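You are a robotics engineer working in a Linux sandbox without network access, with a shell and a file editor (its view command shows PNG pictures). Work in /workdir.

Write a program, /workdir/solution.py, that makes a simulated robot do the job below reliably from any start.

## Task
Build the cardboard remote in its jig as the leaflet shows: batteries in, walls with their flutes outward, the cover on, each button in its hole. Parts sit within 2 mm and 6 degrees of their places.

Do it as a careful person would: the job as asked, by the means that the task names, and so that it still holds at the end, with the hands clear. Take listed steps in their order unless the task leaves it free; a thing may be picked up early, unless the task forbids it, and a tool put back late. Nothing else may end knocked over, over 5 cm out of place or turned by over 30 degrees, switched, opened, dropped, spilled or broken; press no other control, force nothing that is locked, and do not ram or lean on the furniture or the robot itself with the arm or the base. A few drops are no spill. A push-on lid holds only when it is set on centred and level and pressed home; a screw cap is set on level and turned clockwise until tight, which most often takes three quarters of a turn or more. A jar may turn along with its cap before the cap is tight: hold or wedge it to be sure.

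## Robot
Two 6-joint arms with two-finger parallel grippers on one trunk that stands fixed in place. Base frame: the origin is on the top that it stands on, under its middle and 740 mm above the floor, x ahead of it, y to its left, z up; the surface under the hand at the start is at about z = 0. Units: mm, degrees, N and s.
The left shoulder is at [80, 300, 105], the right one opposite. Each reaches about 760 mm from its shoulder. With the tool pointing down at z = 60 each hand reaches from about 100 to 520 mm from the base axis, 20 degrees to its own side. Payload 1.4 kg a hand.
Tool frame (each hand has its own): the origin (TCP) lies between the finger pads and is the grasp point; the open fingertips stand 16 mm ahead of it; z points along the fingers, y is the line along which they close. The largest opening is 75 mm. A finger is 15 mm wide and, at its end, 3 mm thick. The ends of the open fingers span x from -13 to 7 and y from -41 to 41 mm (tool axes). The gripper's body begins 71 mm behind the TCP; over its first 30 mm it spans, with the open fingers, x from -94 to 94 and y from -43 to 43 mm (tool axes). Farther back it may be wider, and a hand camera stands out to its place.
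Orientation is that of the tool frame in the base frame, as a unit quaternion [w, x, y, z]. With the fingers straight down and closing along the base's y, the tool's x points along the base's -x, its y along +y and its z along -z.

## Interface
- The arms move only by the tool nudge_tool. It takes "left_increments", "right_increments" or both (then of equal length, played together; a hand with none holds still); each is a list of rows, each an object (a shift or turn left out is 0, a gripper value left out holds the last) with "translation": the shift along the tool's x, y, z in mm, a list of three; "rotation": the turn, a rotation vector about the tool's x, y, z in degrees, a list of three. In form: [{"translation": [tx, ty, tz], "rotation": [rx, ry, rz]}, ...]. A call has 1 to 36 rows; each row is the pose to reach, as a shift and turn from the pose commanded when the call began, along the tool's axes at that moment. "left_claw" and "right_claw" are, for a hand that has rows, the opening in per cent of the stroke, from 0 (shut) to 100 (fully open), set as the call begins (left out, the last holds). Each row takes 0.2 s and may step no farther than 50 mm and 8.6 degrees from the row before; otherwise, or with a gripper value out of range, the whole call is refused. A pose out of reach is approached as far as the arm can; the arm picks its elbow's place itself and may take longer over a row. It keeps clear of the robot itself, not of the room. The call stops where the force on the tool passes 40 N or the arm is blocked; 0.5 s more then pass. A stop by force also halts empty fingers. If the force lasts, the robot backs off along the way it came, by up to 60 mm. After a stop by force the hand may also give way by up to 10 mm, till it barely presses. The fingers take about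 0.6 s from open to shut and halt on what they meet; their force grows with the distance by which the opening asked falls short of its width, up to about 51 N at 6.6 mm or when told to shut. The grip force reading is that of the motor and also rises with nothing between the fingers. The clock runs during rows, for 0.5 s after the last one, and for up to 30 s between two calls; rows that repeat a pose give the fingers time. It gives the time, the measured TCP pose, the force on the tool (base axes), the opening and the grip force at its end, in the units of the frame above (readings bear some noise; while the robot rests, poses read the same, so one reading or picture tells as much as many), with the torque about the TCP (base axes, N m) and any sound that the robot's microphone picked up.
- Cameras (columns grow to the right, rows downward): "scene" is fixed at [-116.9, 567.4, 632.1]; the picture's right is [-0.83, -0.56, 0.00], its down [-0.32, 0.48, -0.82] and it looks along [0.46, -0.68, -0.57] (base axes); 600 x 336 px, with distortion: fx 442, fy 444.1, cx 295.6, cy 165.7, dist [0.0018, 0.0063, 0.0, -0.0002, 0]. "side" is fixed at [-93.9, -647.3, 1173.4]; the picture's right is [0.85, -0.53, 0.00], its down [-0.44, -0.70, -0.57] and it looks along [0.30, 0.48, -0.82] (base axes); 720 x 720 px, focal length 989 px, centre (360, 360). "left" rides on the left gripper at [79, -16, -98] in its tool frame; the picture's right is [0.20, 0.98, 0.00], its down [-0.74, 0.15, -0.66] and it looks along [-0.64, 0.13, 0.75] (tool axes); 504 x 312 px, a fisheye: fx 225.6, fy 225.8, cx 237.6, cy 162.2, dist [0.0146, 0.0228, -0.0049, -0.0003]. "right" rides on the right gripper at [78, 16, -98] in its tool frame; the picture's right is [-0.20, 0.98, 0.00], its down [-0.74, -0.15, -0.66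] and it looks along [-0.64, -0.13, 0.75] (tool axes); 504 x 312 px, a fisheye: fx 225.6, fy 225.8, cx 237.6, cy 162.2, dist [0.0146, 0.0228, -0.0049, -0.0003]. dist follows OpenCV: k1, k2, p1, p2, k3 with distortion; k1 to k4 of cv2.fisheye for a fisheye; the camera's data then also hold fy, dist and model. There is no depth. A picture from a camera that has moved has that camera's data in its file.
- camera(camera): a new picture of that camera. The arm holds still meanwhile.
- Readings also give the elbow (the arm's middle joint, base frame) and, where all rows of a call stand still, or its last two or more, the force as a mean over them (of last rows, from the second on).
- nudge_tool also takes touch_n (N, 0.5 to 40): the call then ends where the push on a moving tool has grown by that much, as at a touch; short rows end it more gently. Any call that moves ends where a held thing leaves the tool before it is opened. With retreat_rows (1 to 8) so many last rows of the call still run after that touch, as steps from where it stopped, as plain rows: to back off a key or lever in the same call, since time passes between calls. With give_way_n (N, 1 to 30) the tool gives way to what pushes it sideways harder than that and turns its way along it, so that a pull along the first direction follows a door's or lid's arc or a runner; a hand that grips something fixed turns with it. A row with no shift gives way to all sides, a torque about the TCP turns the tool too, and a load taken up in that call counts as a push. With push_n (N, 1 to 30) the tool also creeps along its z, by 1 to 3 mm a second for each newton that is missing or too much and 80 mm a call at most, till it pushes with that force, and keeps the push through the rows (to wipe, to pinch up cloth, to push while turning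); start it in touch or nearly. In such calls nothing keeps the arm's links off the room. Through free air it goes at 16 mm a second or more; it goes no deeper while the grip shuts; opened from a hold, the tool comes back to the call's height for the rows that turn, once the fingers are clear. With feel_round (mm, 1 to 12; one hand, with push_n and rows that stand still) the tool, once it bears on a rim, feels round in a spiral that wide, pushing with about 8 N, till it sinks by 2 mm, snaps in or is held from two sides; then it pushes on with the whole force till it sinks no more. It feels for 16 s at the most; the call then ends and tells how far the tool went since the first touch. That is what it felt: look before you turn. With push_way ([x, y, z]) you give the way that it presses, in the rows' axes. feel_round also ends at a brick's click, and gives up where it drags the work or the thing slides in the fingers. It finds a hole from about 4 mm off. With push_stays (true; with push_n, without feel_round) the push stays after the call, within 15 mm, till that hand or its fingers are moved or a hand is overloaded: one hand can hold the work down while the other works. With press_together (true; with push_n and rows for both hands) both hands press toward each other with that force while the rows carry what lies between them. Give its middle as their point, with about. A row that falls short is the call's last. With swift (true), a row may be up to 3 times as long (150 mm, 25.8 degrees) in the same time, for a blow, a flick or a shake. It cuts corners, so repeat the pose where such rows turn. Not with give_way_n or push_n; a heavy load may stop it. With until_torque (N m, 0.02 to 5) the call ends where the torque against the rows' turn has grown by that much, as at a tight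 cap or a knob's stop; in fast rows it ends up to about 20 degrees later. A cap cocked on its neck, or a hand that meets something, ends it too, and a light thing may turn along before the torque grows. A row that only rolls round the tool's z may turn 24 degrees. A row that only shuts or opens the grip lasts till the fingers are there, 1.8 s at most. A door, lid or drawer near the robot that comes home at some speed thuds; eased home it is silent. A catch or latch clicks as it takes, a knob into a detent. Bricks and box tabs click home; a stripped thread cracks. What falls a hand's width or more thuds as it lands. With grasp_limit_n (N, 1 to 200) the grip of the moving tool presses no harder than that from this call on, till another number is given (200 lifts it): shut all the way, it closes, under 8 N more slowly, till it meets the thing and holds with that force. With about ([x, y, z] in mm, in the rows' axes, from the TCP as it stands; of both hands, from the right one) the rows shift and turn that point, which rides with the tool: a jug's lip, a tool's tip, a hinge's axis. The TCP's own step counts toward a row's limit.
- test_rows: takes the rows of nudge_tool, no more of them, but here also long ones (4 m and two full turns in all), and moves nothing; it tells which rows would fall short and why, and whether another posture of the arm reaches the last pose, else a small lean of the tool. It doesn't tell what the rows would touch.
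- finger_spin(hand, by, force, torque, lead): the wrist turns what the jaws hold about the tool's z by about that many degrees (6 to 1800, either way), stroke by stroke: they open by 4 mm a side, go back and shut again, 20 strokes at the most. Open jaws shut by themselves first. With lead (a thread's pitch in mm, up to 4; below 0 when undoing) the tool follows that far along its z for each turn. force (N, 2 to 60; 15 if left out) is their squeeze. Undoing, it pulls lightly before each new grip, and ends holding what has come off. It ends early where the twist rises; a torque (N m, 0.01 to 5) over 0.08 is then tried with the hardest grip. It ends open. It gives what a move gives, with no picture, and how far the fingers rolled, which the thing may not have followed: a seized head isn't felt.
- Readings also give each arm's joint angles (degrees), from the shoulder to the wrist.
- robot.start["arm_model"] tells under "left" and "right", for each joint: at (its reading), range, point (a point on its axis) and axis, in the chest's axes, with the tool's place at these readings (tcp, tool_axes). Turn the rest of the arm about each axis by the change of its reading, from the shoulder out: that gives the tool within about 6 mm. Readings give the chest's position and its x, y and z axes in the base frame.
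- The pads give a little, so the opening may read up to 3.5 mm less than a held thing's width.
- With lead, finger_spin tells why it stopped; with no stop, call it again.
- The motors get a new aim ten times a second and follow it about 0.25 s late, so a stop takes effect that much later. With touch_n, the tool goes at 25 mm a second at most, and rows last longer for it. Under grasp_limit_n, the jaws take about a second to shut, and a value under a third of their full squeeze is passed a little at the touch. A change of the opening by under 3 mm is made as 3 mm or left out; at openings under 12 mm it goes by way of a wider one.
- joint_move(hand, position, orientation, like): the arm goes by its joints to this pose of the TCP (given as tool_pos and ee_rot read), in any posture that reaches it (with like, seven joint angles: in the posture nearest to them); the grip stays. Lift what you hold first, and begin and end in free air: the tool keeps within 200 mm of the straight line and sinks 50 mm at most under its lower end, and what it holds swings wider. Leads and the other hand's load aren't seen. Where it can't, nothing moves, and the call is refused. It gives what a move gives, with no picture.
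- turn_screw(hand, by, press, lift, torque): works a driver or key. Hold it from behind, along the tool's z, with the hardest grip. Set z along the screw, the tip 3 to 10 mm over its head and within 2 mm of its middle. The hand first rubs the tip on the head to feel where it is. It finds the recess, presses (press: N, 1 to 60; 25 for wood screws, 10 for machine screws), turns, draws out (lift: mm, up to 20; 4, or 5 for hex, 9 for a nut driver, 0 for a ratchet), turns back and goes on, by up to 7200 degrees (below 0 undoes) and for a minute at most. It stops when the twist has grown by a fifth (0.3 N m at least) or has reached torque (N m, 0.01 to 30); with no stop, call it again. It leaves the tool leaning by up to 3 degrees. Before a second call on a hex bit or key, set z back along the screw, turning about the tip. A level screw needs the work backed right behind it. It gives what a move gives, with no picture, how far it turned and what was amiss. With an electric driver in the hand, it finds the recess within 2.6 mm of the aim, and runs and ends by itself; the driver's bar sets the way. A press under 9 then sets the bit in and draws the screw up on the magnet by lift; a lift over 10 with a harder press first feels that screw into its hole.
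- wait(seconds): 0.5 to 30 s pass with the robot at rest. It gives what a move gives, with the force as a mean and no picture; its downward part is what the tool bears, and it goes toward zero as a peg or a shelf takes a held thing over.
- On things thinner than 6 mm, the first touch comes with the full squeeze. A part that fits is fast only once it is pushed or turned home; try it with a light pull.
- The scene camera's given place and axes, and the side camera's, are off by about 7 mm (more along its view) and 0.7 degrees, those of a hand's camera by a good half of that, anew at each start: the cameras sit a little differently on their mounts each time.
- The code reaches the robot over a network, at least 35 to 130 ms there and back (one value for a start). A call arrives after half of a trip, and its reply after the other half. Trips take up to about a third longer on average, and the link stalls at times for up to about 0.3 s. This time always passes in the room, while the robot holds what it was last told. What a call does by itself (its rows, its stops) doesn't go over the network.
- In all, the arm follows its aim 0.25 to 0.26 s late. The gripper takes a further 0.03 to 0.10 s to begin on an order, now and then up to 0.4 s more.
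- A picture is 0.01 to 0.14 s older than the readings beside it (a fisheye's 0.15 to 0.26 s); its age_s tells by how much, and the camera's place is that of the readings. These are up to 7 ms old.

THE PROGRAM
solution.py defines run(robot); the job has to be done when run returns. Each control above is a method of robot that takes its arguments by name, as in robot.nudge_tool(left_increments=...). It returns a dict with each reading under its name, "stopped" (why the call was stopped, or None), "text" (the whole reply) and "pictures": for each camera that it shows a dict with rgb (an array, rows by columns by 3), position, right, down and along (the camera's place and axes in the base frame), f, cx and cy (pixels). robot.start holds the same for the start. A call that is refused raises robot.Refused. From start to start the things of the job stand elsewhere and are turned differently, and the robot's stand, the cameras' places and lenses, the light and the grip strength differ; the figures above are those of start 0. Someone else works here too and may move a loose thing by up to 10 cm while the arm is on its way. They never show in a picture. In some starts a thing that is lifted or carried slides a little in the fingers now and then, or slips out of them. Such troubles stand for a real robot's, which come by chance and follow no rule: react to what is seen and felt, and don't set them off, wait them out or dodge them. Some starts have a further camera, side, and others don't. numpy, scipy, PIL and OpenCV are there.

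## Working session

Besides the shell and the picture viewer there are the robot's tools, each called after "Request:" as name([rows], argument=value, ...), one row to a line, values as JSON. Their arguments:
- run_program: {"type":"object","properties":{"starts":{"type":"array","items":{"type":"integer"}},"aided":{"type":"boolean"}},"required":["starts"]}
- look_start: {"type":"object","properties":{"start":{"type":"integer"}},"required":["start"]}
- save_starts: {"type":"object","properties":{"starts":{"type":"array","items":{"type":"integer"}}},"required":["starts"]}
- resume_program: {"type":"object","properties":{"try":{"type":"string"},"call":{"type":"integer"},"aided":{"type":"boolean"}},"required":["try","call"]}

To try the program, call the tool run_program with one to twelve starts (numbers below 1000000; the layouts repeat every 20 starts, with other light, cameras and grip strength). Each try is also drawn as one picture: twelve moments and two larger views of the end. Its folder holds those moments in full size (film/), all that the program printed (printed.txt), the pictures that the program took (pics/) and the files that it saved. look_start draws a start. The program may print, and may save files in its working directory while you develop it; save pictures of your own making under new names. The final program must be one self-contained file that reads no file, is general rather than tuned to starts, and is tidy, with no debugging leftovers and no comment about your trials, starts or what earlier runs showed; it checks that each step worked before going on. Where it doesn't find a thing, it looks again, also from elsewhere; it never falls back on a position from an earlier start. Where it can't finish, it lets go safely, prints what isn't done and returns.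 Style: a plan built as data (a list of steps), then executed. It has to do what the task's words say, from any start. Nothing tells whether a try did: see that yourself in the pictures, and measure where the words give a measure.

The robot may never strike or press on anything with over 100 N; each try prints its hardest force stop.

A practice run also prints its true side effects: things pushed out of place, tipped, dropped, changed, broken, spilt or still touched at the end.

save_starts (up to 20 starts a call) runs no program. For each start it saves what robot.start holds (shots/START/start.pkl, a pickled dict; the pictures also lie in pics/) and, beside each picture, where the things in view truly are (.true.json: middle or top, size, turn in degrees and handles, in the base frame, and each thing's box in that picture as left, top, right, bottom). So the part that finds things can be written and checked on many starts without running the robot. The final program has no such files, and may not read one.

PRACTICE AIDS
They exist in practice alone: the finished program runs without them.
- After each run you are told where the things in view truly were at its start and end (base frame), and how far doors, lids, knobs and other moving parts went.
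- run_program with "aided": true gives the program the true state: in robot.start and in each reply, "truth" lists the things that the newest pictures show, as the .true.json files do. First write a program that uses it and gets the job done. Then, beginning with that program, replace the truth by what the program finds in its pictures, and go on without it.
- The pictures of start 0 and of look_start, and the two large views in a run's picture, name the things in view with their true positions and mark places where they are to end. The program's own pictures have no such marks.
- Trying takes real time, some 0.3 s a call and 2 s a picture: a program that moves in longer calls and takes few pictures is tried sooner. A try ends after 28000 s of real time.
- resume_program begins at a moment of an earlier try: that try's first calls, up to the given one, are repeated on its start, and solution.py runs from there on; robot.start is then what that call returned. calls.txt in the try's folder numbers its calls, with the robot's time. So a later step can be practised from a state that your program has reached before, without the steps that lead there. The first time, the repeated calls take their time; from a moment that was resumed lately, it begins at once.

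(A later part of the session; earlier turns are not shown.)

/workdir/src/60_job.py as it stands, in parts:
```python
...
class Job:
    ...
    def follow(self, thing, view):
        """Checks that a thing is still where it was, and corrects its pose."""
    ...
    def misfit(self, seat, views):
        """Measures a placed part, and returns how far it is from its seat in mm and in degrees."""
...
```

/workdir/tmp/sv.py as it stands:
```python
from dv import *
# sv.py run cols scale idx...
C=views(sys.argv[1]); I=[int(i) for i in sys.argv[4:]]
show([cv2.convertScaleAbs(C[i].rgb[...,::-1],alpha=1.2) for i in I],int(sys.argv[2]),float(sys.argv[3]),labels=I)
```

Request:
run_program(starts=[109,102,114,100], aided=true)

```text
start 109: the program ran to its end; ended at 504 s after 209 calls; force stops 0; side effects: none; picture: runs/011_start109/film.png
truly, at the start (base frame, mm): long wall middle [399.0, 230.0, 21.0], turned 90.0 degrees; long wall middle [334.0, 230.0, 21.0], turned -90.0 degrees; short wall middle [254.0, 245.0, 21.0], turned 0.0 degrees; short wall middle [254.0, 305.0, 21.0], turned 180.0 degrees; battery middle [274.0, 165.0, 16.0], turned -137.0 degrees; battery middle [226.0, 165.0, 16.0], turned -137.0 degrees; keypad cover middle [404.0, -240.0, 20.0], turned -90.0 degrees; round button middle [268.0, -92.0, 18.0], turned 26.0 degrees; round button middle [348.0, -353.0, 18.0], turned -100.0 degrees; arrow button middle [289.0, -323.0, 18.0], turned -113.0 degrees; square button middle [460.0, -230.0, 18.0], turned -156.0 degrees; square button middle [274.0, 33.0, 18.0], turned 94.0 degrees; square button middle [275.0, -247.0, 18.0], turned -169.0 degrees; square button middle [337.0, -324.0, 18.0], turned 177.0 degrees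; bar button middle [269.0, -191.0, 18.0], turned 104.0 degrees; bar button middle [273.0, -11.0, 18.0], turned 19.0 degrees
truly, at the end (base frame, mm): long wall middle [399.0, 230.0, 21.0], turned 90.0 degrees; long wall middle [334.0, 230.0, 21.0], turned -90.0 degrees; short wall middle [254.0, 245.0, 21.0], turned 0.0 degrees; short wall middle [254.0, 305.0, 21.0], turned 180.0 degrees; battery middle [329.0, 65.0, 20.0], turned -107.0 degrees; battery middle [349.0, 65.0, 20.0], turned 0.0 degrees; keypad cover middle [404.0, -240.0, 20.0], turned -90.0 degrees; round button middle [268.0, -92.0, 18.0], turned 26.0 degrees; round button middle [348.0, -353.0, 18.0], turned -100.0 degrees; arrow button middle [289.0, -323.0, 18.0], turned -113.0 degrees; square button middle [460.0, -230.0, 18.0], turned -156.0 degrees; square button middle [274.0, 33.0, 18.0], turned 94.0 degrees; square button middle [275.0, -247.0, 18.0], turned -169.0 degrees; square button middle [337.0, -324.0, 18.0], turned 177.0 degrees; bar button middle [269.0, -191.0, 18.0], turned 104.0 degrees; bar button middle [273.0, -11.0, 18.0], turned 19.0 degrees
far long wall: it is no longer where it was; looking again
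far long wall: it is no longer where it was; looking again
far long wall: it is no longer where it was; looking again
far long wall: it is no longer where it was; looking again
far long wall: it is no longer where it was; looking again
far long wall: it is no longer where it was; looking again
far long wall: it is no longer where it was; looking again
far long wall: it is no longer where it was; looking again
far long wall: it is no longer where it was; looking again
far long wall: it is no longer where it was; looking again
Could not put in the far long wall: it could not be put in.
Not done: put in the far long wall; put in the near long wall; put in the short wall by the pad; put in the short wall by the batteries; check batteries and walls; put on the cover; check walls and cover; put in the arrow button; put in the white round button; put in the red round button; put in the blue button; put in the yellow button; put in the green button; put in the orange button; put in the near bar button; put in the far bar button; check the remote.

start 102: the program ran to its end; ended at 393 s after 180 calls; force stops 0; side effects: none; picture: runs/011_start102/film.png
truly, at the start (base frame, mm): long wall middle [449.0, 280.0, 21.0], turned 90.0 degrees; long wall middle [384.0, 280.0, 21.0], turned -90.0 degrees; short wall middle [304.0, 295.0, 21.0], turned 0.0 degrees; short wall middle [304.0, 355.0, 21.0], turned 180.0 degrees; battery middle [324.0, 215.0, 16.0], turned -138.0 degrees; battery middle [276.0, 215.0, 16.0], turned -138.0 degrees; keypad cover middle [454.0, -190.0, 20.0], turned -90.0 degrees; round button middle [335.0, 108.0, 18.0], turned -85.0 degrees; round button middle [350.0, -206.0, 18.0], turned 68.0 degrees; arrow button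 middle [384.0, -155.0, 18.0], turned -140.0 degrees; square button middle [518.0, -185.0, 18.0], turned 122.0 degrees; square button middle [325.0, 146.0, 18.0], turned -82.0 degrees; square button middle [393.0, -235.0, 18.0], turned 32.0 degrees; square button middle [321.0, -45.0, 18.0], turned 61.0 degrees; bar button middle [359.0, -298.0, 18.0], turned 10.0 degrees; bar button middle [330.0, 53.0, 18.0], turned 52.0 degrees
truly, at the end (base frame, mm): long wall middle [449.0, 280.0, 21.0], turned 90.0 degrees; long wall middle [384.0, 280.0, 21.0], turned -90.0 degrees; short wall middle [304.0, 295.0, 21.0], turned 0.0 degrees; short wall middle [304.0, 355.0, 21.0], turned 180.0 degrees; battery middle [378.0, 114.0, 20.0], turned -106.0 degrees; battery middle [399.0, 115.0, 20.0], turned -180.0 degrees; keypad cover middle [454.0, -190.0, 20.0], turned -90.0 degrees; round button middle [335.0, 108.0, 18.0], turned -85.0 degrees; round button middle [350.0, -206.0, 18.0], turned 68.0 degrees; arrow button middle [384.0, -155.0, 18.0], turned -140.0 degrees; square button middle [518.0, -185.0, 18.0], turned 122.0 degrees; square button middle [325.0, 146.0, 18.0], turned -82.0 degrees; square button middle [393.0, -235.0, 18.0], turned 32.0 degrees; square button middle [321.0, -45.0, 18.0], turned 61.0 degrees; bar button middle [359.0, -298.0, 18.0], turned 10.0 degrees; bar button middle [330.0, 53.0, 18.0], turned 52.0 degrees
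far long wall: it is no longer where it was; looking again
far long wall: it is no longer where it was; looking again
far long wall: it is no longer where it was; looking again
far long wall: it is no longer where it was; looking again
far long wall: it is no longer where it was; looking again
far long wall: it is no longer where it was; looking again
far long wall: it is no longer where it was; looking again
far long wall: it is no longer where it was; looking again
far long wall: it is no longer where it was; looking again
far long wall: it is no longer where it was; looking again
Could not put in the far long wall: it could not be put in.
Not done: put in the far long wall; put in the near long wall; put in the short wall by the pad; put in the short wall by the batteries; check batteries and walls; put on the cover; check walls and cover; put in the arrow button; put in the white round button; put in the red round button; put in the blue button; put in the yellow button; put in the green button; put in the orange button; put in the near bar button; put in the far bar button; check the remote.

start 114: the program ran to its end; ended at 462 s after 189 calls; force stops 0; side effects: none; picture: runs/011_start114/film.png
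truly, at the start (base frame, mm): long wall middle [349.0, 180.0, 21.0], turned 90.0 degrees; long wall middle [284.0, 180.0, 21.0], turned -90.0 degrees; short wall middle [204.0, 195.0, 21.0], turned 0.0 degrees; short wall middle [204.0, 255.0, 21.0], turned -180.0 degrees; battery middle [224.0, 115.0, 16.0], turned -135.0 degrees; battery middle [176.0, 115.0, 16.0], turned -135.0 degrees; keypad cover middle [354.0, -290.0, 20.0], turned -90.0 degrees; round button middle [255.0, -248.0, 18.0], turned -16.0 degrees; round button middle [244.0, -295.0, 18.0], turned -15.0 degrees; arrow button middle [214.0, -375.0, 18.0], turned -90.0 degrees; square button middle [438.0, -317.0, 7.0], turned 90.0 degrees; square button middle [226.0, 26.0, 18.0], turned -13.0 degrees; square button middle [403.0, -282.0, 18.0], turned 80.0 degrees; square button middle [217.0, -119.0, 18.0], turned 104.0 degrees; bar button middle [214.0, -307.0, 18.0], turned -90.0 degrees; bar button middle [267.0, -414.0, 15.0], turned 117.0 degrees
truly, at the end (base frame, mm): long wall middle [349.0, 180.0, 21.0], turned 90.0 degrees; long wall middle [284.0, 180.0, 21.0], turned -90.0 degrees; short wall middle [204.0, 195.0, 21.0], turned 0.0 degrees; short wall middle [204.0, 255.0, 21.0], turned 180.0 degrees; battery middle [280.0, 15.0, 20.0], turned 180.0 degrees; battery middle [299.0, 15.0, 20.0], turned -108.0 degrees; keypad cover middle [354.0, -290.0, 20.0], turned -90.0 degrees; round button middle [255.0, -248.0, 18.0], turned -16.0 degrees; round button middle [244.0, -295.0, 18.0], turned -15.0 degrees; arrow button middle [214.0, -375.0, 18.0], turned -90.0 degrees; square button middle [438.0, -317.0, 7.0], turned 90.0 degrees; square button middle [226.0, 26.0,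 18.0], turned -13.0 degrees; square button middle [403.0, -282.0, 18.0], turned 80.0 degrees; square button middle [217.0, -119.0, 18.0], turned 104.0 degrees; bar button middle [214.0, -307.0, 18.0], turned -90.0 degrees; bar button middle [267.0, -414.0, 15.0], turned 117.0 degrees
far long wall: it is no longer where it was; looking again
far long wall: it is no longer where it was; looking again
far long wall: it is no longer where it was; looking again
far long wall: it is no longer where it was; looking again
far long wall: it is no longer where it was; looking again
far long wall: it is no longer where it was; looking again
far long wall: it is no longer where it was; looking again
far long wall: it is no longer where it was; looking again
far long wall: it is no longer where it was; looking again
far long wall: it is no longer where it was; looking again
Could not put in the far long wall: it could not be put in.
Not done: put in the far long wall; put in the near long wall; put in the short wall by the pad; put in the short wall by the batteries; check batteries and walls; put on the cover; check walls and cover; put in the arrow button; put in the white round button; put in the red round button; put in the blue button; put in the yellow button; put in the green button; put in the orange button; put in the near bar button; put in the far bar button; check the remote.

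start 100: the program ran to its end; ended at 812 s after 391 calls; force stops 0; side effects: none; picture: runs/011_start100/film.png
truly, at the start (base frame, mm): long wall middle [449.0, 180.0, 21.0], turned 90.0 degrees; long wall middle [384.0, 180.0, 21.0], turned -90.0 degrees; short wall middle [304.0, 195.0, 21.0], turned 0.0 degrees; short wall middle [304.0, 255.0, 21.0], turned 180.0 degrees; battery middle [324.0, 115.0, 16.0], turned -135.0 degrees; battery middle [276.0, 115.0, 16.0], turned -135.0 degrees; keypad cover middle [454.0, -290.0, 20.0], turned -90.0 degrees; round button middle [329.0, -206.0, 18.0], turned -111.0 degrees; round button middle [301.0, -175.0, 18.0], turned 59.0 degrees; arrow button middle [323.0, -342.0, 18.0], turned -109.0 degrees; square button middle [304.0, 1.0, 18.0], turned 77.0 degrees; square button middle [295.0, -37.0, 18.0], turned 163.0 degrees; square button middle [335.0, -149.0, 18.0], turned -6.0 degrees; square button middle [517.0, -314.0, 18.0], turned -96.0 degrees; bar button middle [354.0, -276.0, 18.0], turned -18.0 degrees; bar button middle [379.0, -352.0, 18.0], turned -65.0 degrees
truly, at the end (base frame, mm): long wall middle [414.0, -55.0, 20.0], turned 90.0 degrees; long wall middle [365.0, -55.0, 20.0], turned -90.0 degrees; short wall middle [389.0, -155.0, 20.0], turned 0.0 degrees; short wall middle [389.0, 46.0, 20.0], turned -180.0 degrees; battery middle [379.0, 14.0, 20.0], turned -101.0 degrees; battery middle [399.0, 14.0, 20.0], turned 91.0 degrees; keypad cover middle [389.0, -54.0, 30.0], turned -90.0 degrees; round button middle [400.0, -134.0, 31.0], turned -113.0 degrees; round button middle [378.0, -134.0, 31.0], turned 22.0 degrees; arrow button middle [389.0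, -105.0, 31.0], turned -90.0 degrees; square button middle [400.0, -74.0, 31.0], turned 0.0 degrees; square button middle [378.0, -74.0, 31.0], turned -180.0 degrees; square button middle [400.0, -53.0, 31.0], turned 0.0 degrees; square button middle [378.0, -53.0, 31.0], turned -90.0 degrees; bar button middle [378.0, -25.0, 31.0], turned 90.0 degrees; bar button middle [400.0, -25.0, 31.0], turned 90.0 degrees
The remote is built.
```

```bash
cd /workdir; cut -c1-190 runs/011_start100/say.txt | tr -s ' ' | sed -n '1,4p;21,400p' | grep -v follow; grep -h follow runs/011_start109/say.txt | sed -n 5,8p
```

```text
[6 v-1 t4] mount [-5.99 -4.45 2.77 0.04 0.29 -0.18] 0.8158914728682171 True
[29 v7 t37] mount [-1.17 0.74 3.86 -0.26 -0.13 -0.04] 0.9437984496124031 True
[45 v15 t62] leaflet (np.float64(-199.0), np.float64(241.0)) [-0. 0.1 14.5] yaw 0 tilt 0
[45 v15 t62] found cover grey [ 65. -235.2 22.3] yaw 0 tilt 1 0.71
[45 v15 t62] ==== far battery left 8 from [-113.1 170.1 16.2] yaw -90 tilt 0 to [10.3 69.6 19.7] yaw -90 tilt 0 lean 0 yaw -90
[50 v17 t92] at [-0.22 -0.06 0.48 0.09 -0.21 -0.14]
[52 v18 t95] shut 9.5 10.504000000000001 [-0.21 0.04 0.49 0.1 -0.17 -0.15]
[52 v18 t95] inhand0 [ 0.05 0.01 -0. -0.01 -0. -0.04] 0.51
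[55 v19 t104] brought [ 0.32 1.72 -0.51 0.21 0.18 -0.08] inhand [-0.17 0.01 0.37 -0.01 -1.95 0.08] 0.51 9.5 [ 0. -0.05 0.06 -0.07 0.05 0.01]
[57 v20 t108] lower 1.5 [0. 0.] [0. 0.] [ 0.36 -0.14 1.14 -0.1 0.07 0.08]
[59 v21 t112] lower -3.0 [0. 0.] [0. 0.] [ 0.3 0.77 0.21 0.21 -0.31 0.02]
[63 v22 t117] misfit far battery [-0.16 0.47 -0.28 -0.63 -0. -0.19] 0.67
[63 v22 t117] ==== near battery left 8 from [-65. 170. 16.2] yaw -90 tilt 0 to [-10.3 69.6 19.7] yaw -90 tilt 0 lean 0 yaw -90
[67 v24 t128] at [-0.13 0.14 0.77 0.14 0.13 -0.04]
[69 v25 t131] shut 9.5 10.504000000000001 [ 0.63 -0.43 0.66 0. -0.04 -0.03]
[69 v25 t131] inhand0 [ 0.2 0.01 -0. -0. -0. -0.14] 0.52
[72 v26 t139] brought [ 1.6 -0.22 0.49 0.13 0.02 0.24] inhand [ 0.71 0.02 -0.66 -0. -1.11 -0.04] 0.56 9.5 [ 0. 0.01 0.05 -0.01 0.09 0.04]
[74 v27 t143] lower 1.5 [0. 0.] [0. 0.] [ 0.19 -0.24 0.54 -0.05 0. -0.1 ]
[76 v28 t147] lower -3.0 [0. 0.] [0. 0.] [ 0.35 0.5 0.12 0.1 -0.31 -0.15]
[80 v29 t153] misfit near battery [-0.43 -0.37 0.29 -0.74 -0. 0.01] 0.65
[80 v29 t153] ==== far long wall left 52 from [ 59.8 235.1 23.9] yaw 90 tilt 0 to [24.3 0.1 22.7] yaw 90 tilt 0 lean 20 yaw -90
[84 v31 t164] at [-0.45 0.51 0.29 -0.13 0.26 0.01]
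[86 v32 t167] shut 3.8 4.000000000000025 [-0.28 0.55 0.45 -0.08 0.25 -0.05]
[86 v32 t167] inhand0 [ 0.93 -0.05 0. -0.09 -0. -0.09] 0.39
[89 v33 t176] brought [-0.26 1.62 -2.58 0.58 -0.01 -0.01] inhand [ 0.17 -0.02 0.52 -0. -0.42 -0.07] 0.73 3.8 [0.04 0.03 0.03 0.04 0.14 0.07]
[91 v34 t180] lower 3.5 [0. 0.] [0. 0.] [-0.64 -0.2 2.67 0.17 -0.09 -0.13]
[93 v35 t184] lower -3.0 [0. 0.] [0. 0.] [ 0.01 0.06 -0.14 -0.06 -0.31 -0.02]
[97 v36 t190] misfit far long wall [-0.18 -0. -0.06 -0.59 0.09 0.01] 0.54
[97 v36 t190] ==== near long wall left 31 from [ -4.7 235.1 23.8] yaw -90 tilt 0 to [-24.3 0.1 22.7] yaw -90 tilt 0 lean 10 yaw -90
[101 v38 t201] at [-0.01 -0.65 -0.08 -0.11 -0.05 -0.16]
[103 v39 t204] shut 3.8 4.0 [-4.1 -0.26 -0.09 -0.07 0.91 0.02]
[103 v39 t204] inhand0 [-9.74 0.3 -0. 0.24 0.01 2.46] 0.37
[106 v40 t213] brought [-1.14 -0.31 0.74 0.33 -0.16 -0.2 ] inhand [-0.31 -0.04 -1.2 0.11 1.4 -0.34] 0.63 3.8 [ 0.05 0.01 -0.07 0.1 0.14 0.05]
[108 v41 t217] lower 3.5 [0. 0.] [0. 0.] [ 0.56 0.41 5.4 -0.11 -0.22 0.16]
[111 v42 t222] lower 3.5 [0. 0.] [0.22 0.17] [-0.27 0.79 3.83 0.17 -0.04 0.19]
[113 v43 t226] lower -3.0 [0. 0.] [0.22 0.17] [-0.1 1.08 -0.39 0.09 -0.22 0.11]
[117 v44 t232] misfit near long wall [ 0.27 -0.01 -0.39 0.49 2.61 0.27] 0.7
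[117 v44 t232] ==== short wall by the pad left 100 from [-85. 250.2 23.9] yaw 1 tilt 0 to [ -0. -100.2 22.7] yaw 0 tilt 0 lean 40 yaw 1
[121 v46 t245] at [-0.61 -0.08 -0.26 -0.1 -0.15 -0.24]
[123 v47 t247] shut 3.5 4.0 [-0.58 0.01 -0.21 -0.05 -0.18 -0.29]
[123 v47 t247] inhand0 [ 1.78 -0.05 0. 0. 0. -0.05] 0.27
[127 v48 t258] brought [ 2.58 2.05 -1.48 0.36 -0.39 0.07] inhand [ 1.75 -0.01 1.26 0.03 7.8 0.01] 0.53 3.5 [ 0.05 0.1 -0.12 0.13 0.08 0. ]
[129 v49 t263] lower 13.5 [0. 0.] [0. 0.] [-0.41 -1.49 13.8 -0.11 -0.2 -0.33]
[131 v50 t268] lower 3.5 [0. 0.] [0. 0.] [-0.71 -0.32 4.19 -0.19 -0.04 -0.24]
[136 v52 t278] pushed
[136 v52 t278] lower -3.0 [0. 0.] [0. 0.] [ 0.31 -0.31 0.7 -0.37 -0.52 -0.04]
[140 v53 t283] misfit short wall by the pad [ 0.47 -0.35 0.33 -1.29 -0.31 -0.09] 0.61
[140 v53 t283] ==== short wall by the batteries left 4 from [-85. 309.7 23.9] yaw 179 tilt 0 to [ -0. 100.4 22.7] yaw -180 tilt 0 lean 0 yaw -1
[144 v55 t295] at [ 0.12 -0.18 0.47 -0.2 -0.21 -0.13]
[146 v56 t298] shut 3.8 4.000000000000005 [ 0.1 -0.15 0.48 -0.14 -0.24 0.01]
[146 v56 t298] inhand0 [-1.27 -0.02 0. -0. -0. -0.05] 0.42
[149 v57 t307] brought [ 0.29 0.35 1.49 0.15 -0.41 0.15] inhand [-1.19 -0.01 -0.1 0. 2.27 -0.03] 0.31 3.8 [ 0.08 0.05 -0.06 0.11 0.07 0.03]
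[151 v58 t311] lower 13.5 [0. 0.] [0. 0.] [-1.3 0.08 15.71 -0.16 -0.21 0.04]
[154 v59 t317] lower 13.5 [0. 0.] [-0.52 0.03] [-0.28 -0.59 11.93 -0.03 -0.05 -0.12]
[156 v60 t321] lower 3.5 [0. 0.] [-0.52 0.03] [ 1.03 0.16 2.9 0.03 -0.28 0.11]
[158 v61 t326] lower -3.0 [0. 0.] [-0.52 0.03] [ 0.9 0.21 -0.33 -0.22 -0.22 0.07]
[162 v62 t331] misfit short wall by the batteries [ 0. -2.66 -0.54 23.68 -0.04 0.04] 0.28
[175 v68 t353] misfit far battery [-0.33 -0.09 0.51 0.14 -0. 0.41] 0.67
[175 v68 t353] misfit near battery [-0. -0.27 0.17 -0.54 0.01 -1.02] 0.63
[175 v68 t353] misfit far long wall [-1.99 -0.15 -0.2 0. 13.25 -0.31] 0.69
[175 v68 t353] misfit near long wall [ 0.45 0.01 -0.18 0.13 0.52 0.19] 0.64
[175 v68 t353] misfit short wall by the pad [ 0.69 0.26 0.22 -0.87 1.24 -0.17] 0.64
[175 v68 t353] misfit short wall by the batteries [ 0.39 0.32 -0.19 0.54 0.38 0.15] 0.56
[175 v68 t353] ==== cover right 25 from [ 65. -235.2 22.3] yaw 0 tilt 1 to [-0. 0.1 32.9] yaw 0 tilt 0 lean 0 yaw 90
[179 v70 t367] at [-0.49 -0.63 -1.35 -0.04 0.22 0.08]
[181 v71 t371] at [-0.87 -0.06 -1.33 -0.01 0.23 0.04]
[183 v72 t374] at [-0.94 -0.38 -0.45 -0.03 0.28 0.04]
[185 v73 t377] shut 57.8 58.000000000000014 [ 0.04 -0.23 -0.36 0.03 0.01 0.05]
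[185 v73 t377] inhand0 [-0.32 -0.07 0.02 -0.04 0.02 0.03] 0.66
[188 v74 t386] brought [-0.52 -1.3 -2.82 -0.89 -0.1 -0.02] inhand [-0.52 -0.11 0.44 0.12 0.15 0.11] 0.68 57.8 [ 0.08 -0.04 0.02 -0.02 0.01 -0.01]
[190 v75 t390] lower 2.5 [0. 0.] [0. 0.] [ 0.23 -0.26 2.62 -0.25 -0.12 -0.01]
[192 v76 t394] lower -3.0 [0. 0.] [0. 0.] [ 0.32 0.46 0.38 0.19 -0.36 -0.12]
[196 v77 t399] misfit cover [ 0.58 1.33 -0.55 -0.06 -0.01 -0.03] 0.73
[208 v83 t425] misfit far long wall [ 2.19 0.3 -0.38 1.4 19.27 -0.28] 0.01
[208 v83 t425] misfit near long wall [ 2.84 -0.15 0.39 1.93 24.01 0.91] 0.67
[208 v83 t425] misfit short wall by the pad [-0.31 -2.62 -0. 18.86 -0.38 -0.08] 0.13
[208 v83 t425] misfit short wall by the batteries [ 0.01 3.96 -0.29 -24.99 -0.27 0.02] 0.12
[208 v83 t425] misfit cover [ 0.52 1.07 -0.27 0.07 -0.15 0. ] 0.69
[208 v83 t425] ==== arrow button right 11 from [ -66. -287. 18.] yaw -19 tilt 0 to [ 0.5 -49.9 31. ] yaw 0 tilt 0 lean 0 yaw 11
[212 v85 t439] at [ 0.28 -0.23 -0.84 0.18 -0.13 -0.03]
[214 v86 t442] shut 29.0 30.3 [ 0.27 -0.23 -0.8 0.18 -0.15 -0.03]
[214 v86 t442] inhand0 [-0.02 -0. 0. -0.02 0. -0.01] 0.68
[217 v87 t451] brought [ 0.56 -2.68 -3.29 -1.16 0.07 -0.02] inhand [-0.03 0. 0.12 -0.01 0.4 -0.04] 0.73 29.0 [ 0.05 -0.03 0.1 -0.04 0.02 -0. ]
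[219 v88 t455] lower 11.6 [0. 0.] [0. 0.] [-0.32 -0.11 12.8 -0.18 0.07 -0.01]
[221 v89 t459] lower 4.5 [0. 0.] [0. 0.] [ 0.28 -1.09 3.36 -0.33 0. -0.11]
[225 v90 t464] misfit arrow button [ 0.12 -0.29 -0.35 1.38 0.92 0.28] 0.67
[225 v90 t464] ==== white round button right 6 from [ -87.9 -120. 18. ] yaw -0 tilt 0 to [-10.5 -79.1 31. ] yaw -30 tilt 0 lean 0 yaw 30
[229 v92 t474] at [ 0.22 -0.35 -0.37 0.04 -0.08 0.22]
[231 v93 t478] shut 13.0 14.14 [ 0.24 -0.31 -0.31 0.05 -0.09 0.13]
[231 v93 t478] inhand0 [-0.01 -0.04 -0. -0.01 0. -0.01] 0.55
[234 v94 t485] brought [-0.74 0.29 0.73 -0.04 -0.04 0.29] inhand [-0.14 -0.03 -0.56 0.04 -3.06 0. ] 0.65 13.0 [ 0.03 -0.06 0.19 -0.09 0.02 -0.09]
[236 v95 t489] lower 11.6 [0. 0.] [0. 0.] [ 0.29 0.35 10.74 -0.08 0.07 0. ]
[238 v96 t493] lower 4.5 [0. 0.] [0. 0.] [-0.43 -0.53 4.27 -0.07 -0.01 -0.1 ]
[242 v97 t498] misfit white round button [-0.03 -0.27 0.5 1.88 -0.15 0. ] 0.58
[242 v97 t498] ==== red round button right 6 from [ -60. -151. 18.] yaw -0 tilt 0 to [ 11.5 -79.1 31. ] yaw 0 tilt 0 lean 0 yaw 0
[246 v99 t508] at [-0.26 -0.24 0.06 -0. 0.03 -0.2 ]
[248 v100 t512] shut 13.0 14.14 [-0.25 -0.31 0.08 -0.02 0.03 -0.19]
[248 v100 t512] inhand0 [-0.02 -0.01 -0. -0.01 0. -0.01] 0.69
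[251 v101 t519] brought [-0.75 0.6 0.51 -0.19 0.06 0.07] inhand [ 0.51 0.03 -0.17 -0. 2.48 0.01] 0.78 13.0 [ 0.07 -0.06 0.2 -0.07 0.02 -0.07]
[253 v102 t523] lower 11.6 [0. 0.] [0. 0.] [-0.58 -1.11 11.45 -0.19 0.04 -0.13]
[255 v103 t528] lower 4.5 [0. 0.] [0. 0.] [-0.35 -0.42 5.82 -0.19 -0.03 -0.14]
[258 v104 t532] lower 4.5 [0. 0.] [-0.14 -0.17] [ 0.03 -0.69 4.54 -0.14 0.05 0.06]
[262 v105 t537] misfit red round button [-0.04 -0.22 0.7 1.36 -0.32 0. ] 0.75
[262 v105 t537] ==== blue button right 11 from [ 128. -259.1 18. ] yaw 84 tilt 0 to [-10.5 2.1 31. ] yaw 90 tilt 0 lean 0 yaw 84
[266 v107 t549] at [ 0.22 -0.79 -0.55 0.12 0.09 0.49]
[268 v108 t552] shut 12.5 13.0 [ 0.98 -0.73 0.31 0.15 -0.11 0.5 ]
[268 v108 t552] inhand0 [-0.02 0.03 -0. -0.02 -0. 0.04] 0.45
[271 v109 t562] brought [ 0.68 -2.17 -3.52 -1.06 -0.2 -0.09] inhand [ 0.04 0.02 -1.36 -0.01 -8.27 0.04] 0.56 12.5 [ 0.06 -0.06 0.16 -0.01 0.04 0. ]
[273 v110 t566] lower 11.6 [0. 0.] [0. 0.] [-1.04 0.39 12.1 -0.12 -0.3 0.13]
[275 v111 t570] lower 4.5 [0. 0.] [0. 0.] [-1.08 0.18 4.75 -0.22 -0.18 0.12]
[279 v112 t575] misfit blue button [-0.22 0.05 0.68 -0.24 -1.58 -1.43] 0.66
[279 v112 t575] ==== yellow button right 7 from [-54. -93.9 18. ] yaw -4 tilt 0 to [11.5 2.1 31. ] yaw 0 tilt 0 lean 0 yaw -4
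[283 v114 t586] at [ 0.18 -0.91 -0.47 -0.17 0.06 0.73]
[285 v115 t590] shut 12.5 13.0 [ 1.06 -0.49 -0.11 -0.09 -0.09 0.75]
[285 v115 t590] inhand0 [ 0.05 -0.02 -0. 0.02 -0. 0.01] 0.34
[288 v116 t597] brought [ 0.27 -0.14 -1.54 -0.45 -0.1 -0.03] inhand [ 0.33 0.04 -1.95 -0.01 -8.29 0.03] 0.48 12.5 [ 0.05 -0.05 0.15 -0. 0.08 -0.01]
[290 v117 t601] lower 11.6 [0. 0.] [0. 0.] [-0.26 0.18 13.11 0.07 -0.28 0.01]
[293 v118 t606] lower 11.6 [0. 0.] [-0.1 0.07] [-0.91 -0.17 11.53 -0.05 0.11 0.03]
[295 v119 t610] lower 4.5 [0. 0.] [-0.1 0.07] [-1.05 -0.73 5.8 -0.03 0.02 -0.03]
[298 v120 t615] lower 4.5 [0. 0.] [-0.52 -0.22] [-0.49 -0.27 3.25 -0.29 0.23 -0.11]
[302 v121 t620] misfit yellow button [-0.04 -0.16 0.85 0.84 -0.19 0.12] 0.59
[302 v121 t620] ==== green button right 8 from [-94. 18. 18.] yaw -17 tilt 0 to [-10.5 -18.9 31. ] yaw 0 tilt 0 lean 0 yaw 73
[306 v123 t631] at [0.55 0.19 0.2 0.11 0. 0.4 ]
[308 v124 t634] shut 12.5 13.0 [ 0.55 0.17 0.21 0.11 -0.01 0.39]
[308 v124 t634] inhand0 [ 0.01 -0.09 -0. 0.04 -0. -0.07] 0.66
[311 v125 t641] brought [-0.41 1.26 0.17 0.29 -0.14 0.01] inhand [ 0.19 -0.04 -0.98 0.03 -5.04 -0.03] 0.55 12.5 [ 0.05 -0.03 0.2 -0.06 0.06 -0.01]
[313 v126 t646] lower 11.6 [0. 0.] [0. 0.] [-0.87 -0.3 11.61 -0.15 0.14 0.28]
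[315 v127 t650] lower 4.5 [0. 0.] [0. 0.] [ 0.32 -0.17 4.14 -0.03 -0.12 -0.06]
[319 v128 t655] misfit green button [-0.18 0.03 0.41 -0.15 -1.24 -1.35] 0.29
[319 v128 t655] ==== orange button right 8 from [-85. 56. 18.] yaw 77 tilt 0 to [ 11.5 -18.9 31. ] yaw 0 tilt 0 lean 0 yaw 77
[323 v130 t664] at [ 0.41 -0.41 0.91 0.04 -0.02 0.13]
[325 v131 t667] shut 12.5 13.0 [ 0.4 -0.4 0.96 0.06 -0.03 0.12]
[325 v131 t667] inhand0 [-0.07 -0.06 -0. 0.02 -0. -0.02] 0.4
[328 v132 t676] brought [-0.66 0.35 3.63 0.42 -0.17 0.17] inhand [ 0.9 -0.01 0.75 0.03 -0.97 0. ] 0.62 12.5 [ 0.02 -0.08 0.33 -0.13 0.02 -0.03]
[330 v133 t681] lower 11.6 [0. 0.] [0. 0.] [-0.57 -0.58 12. -0.16 0.12 0.01]
[332 v134 t685] lower 4.5 [0. 0.] [0. 0.] [-0.75 0.11 4.73 0.04 -0.03 0.02]
[336 v135 t690] misfit orange button [-0.03 -0.04 0.62 0.14 -0.1 -0.06] 0.59
[336 v135 t690] ==== near bar button right 9 from [ -34.9 -221. 18. ] yaw 162 tilt 0 to [-10.5 30.1 31. ] yaw -90 tilt 0 lean 0 yaw -18
[340 v137 t700] at [ 0.41 0.33 -0.43 0.1 -0.11 0.06]
[342 v138 t704] shut 11.5 12.000000000000004 [ 0.39 0.29 -0.4 0.07 -0.12 0.04]
[342 v138 t704] inhand0 [ 0.01 0.03 -0. -0.01 -0. 0.15] 0.57
[345 v139 t713] brought [ 0.58 -1.21 -2.59 -0.81 -0.15 0.12] inhand [-0.18 0.04 -1.06 0.02 -4.53 0.07] 0.59 11.5 [ 0.05 -0.07 0.25 -0.09 0.05 -0.04]
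[347 v140 t718] lower 11.6 [0. 0.] [0. 0.] [ 0.31 -0.33 10.54 -0.12 -0.24 -0.09]
[349 v141 t722] lower 4.5 [0. 0.] [0. 0.] [ 0.11 0.38 2.42 -0.09 -0.14 -0.01]
[353 v142 t727] misfit near bar button [ 0.07 -0.02 1.21 0.45 0.41 -0.27] 0.54
[353 v142 t727] ==== far bar button right 11 from [ -9.8 -297.1 18. ] yaw 116 tilt 0 to [11.5 30.1 31. ] yaw -90 tilt 0 lean 0 yaw -64
[358 v144 t741] at [-0.24 0.39 -0.36 0.23 -0.05 0.28]
[360 v145 t744] shut 11.5 12.000000000000004 [ 0.01 0.36 -0.25 0.23 -0.07 0.16]
[360 v145 t744] inhand0 [-0.15 -0.01 -0. -0.02 -0. 0.09] 0.6
[364 v146 t755] brought [ 0.27 -1.63 -2.22 -0.85 -0.3 0.03] inhand [-0.08 0.03 -1.02 0.01 -4.27 0.03] 0.58 11.2 [ 0.1 -0.09 0.26 -0.08 0.04 -0.03]
[366 v147 t760] lower 11.6 [0. 0.] [0. 0.] [-0.15 0.65 13.81 0.16 -0.28 -0.05]
[369 v148 t765] lower 11.6 [0. 0.] [-0.06 0.26] [ 1.07 0.41 13.76 -0.18 -0.45 -0.1 ]
[372 v149 t770] lower 11.6 [0. 0.] [0.37 0.42] [-0.88 -1.07 10.18 -0.32 -0.03 0. ]
[374 v150 t774] lower 4.5 [0. 0.] [0.37 0.42] [-1.51 -0.9 5.77 -0.18 0.02 0.01]
[378 v151 t779] misfit far bar button [-0.1 -0.01 0.58 0.66 -0.85 0.13] 0.54
[390 v157 t804] misfit far long wall [ 1.93 -0. -0.36 1.91 19.21 -0.44] 0.08
[390 v157 t804] misfit near long wall [ 2.69 -0.14 1.03 1.44 27.66 0.65] 0.41
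[390 v157 t804] misfit short wall by the pad [-0.81 -2.47 0.24 14.4 -0.18 -0.04] 0.11
[390 v157 t804] misfit short wall by the batteries [ -0.06 4.1 -0.28 -25.48 -0.31 0.04] 0.14
[390 v157 t804] misfit cover [-0.08 1.34 -0.3 0.13 -0.13 0.17] 0.57
[390 v157 t804] misfit arrow button [ 0.01 -0.3 -0.07 0.67 0.02 -0.42] 0.67
[390 v157 t804] misfit white round button [ 0.03 -0.05 0.24 0.25 0.16 0. ] 0.62
[390 v157 t804] misfit red round button [ 0.03 -0.07 0.19 0.19 0. 0. ] 0.83
[390 v157 t804] misfit blue button [ 0.03 -0.1 0.39 0.24 0.36 0.13] 0.76
[390 v157 t804] misfit yellow button [ 0.01 -0.09 0.41 0.28 0.41 0.37] 0.72
[390 v157 t804] misfit green button [ 0.03 -0.1 0.31 0.52 0.28 0.04] 0.49
[390 v157 t804] misfit orange button [ 0.02 -0.1 0.29 0.44 0.56 0.03] 0.57
[390 v157 t804] misfit near bar button [ 0.08 -0.16 0.25 0.93 -0.01 0.08] 0.61
[390 v157 t804] misfit far bar button [0.22 0.01 0.25 0.6 0.7 0.11] 0.59
[391 v157 t812] END cpu 47.468460826
[82 v30 t155] follow [-0.89  0.6  -0.    0.01 -0.    0.56] 0.27 True
[84 v31 t160] follow [-0.42 -0.   -0.   -0.   -0.06  0.58] 0.17 True
[95 v35 t190] follow [-0.23  1.4   0.    0.03 -0.01  0.13] 0.22 True
[97 v36 t195] follow [-0.16  0.    0.   -0.03  0.09  0.05] 0.16 True
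```

```bash
cd /workdir
cd tmp && python sv.py 011_start100 3 1.2 62 63 64 65 66 67 68 78 79 80 81 157
```

```text
(no output)
```

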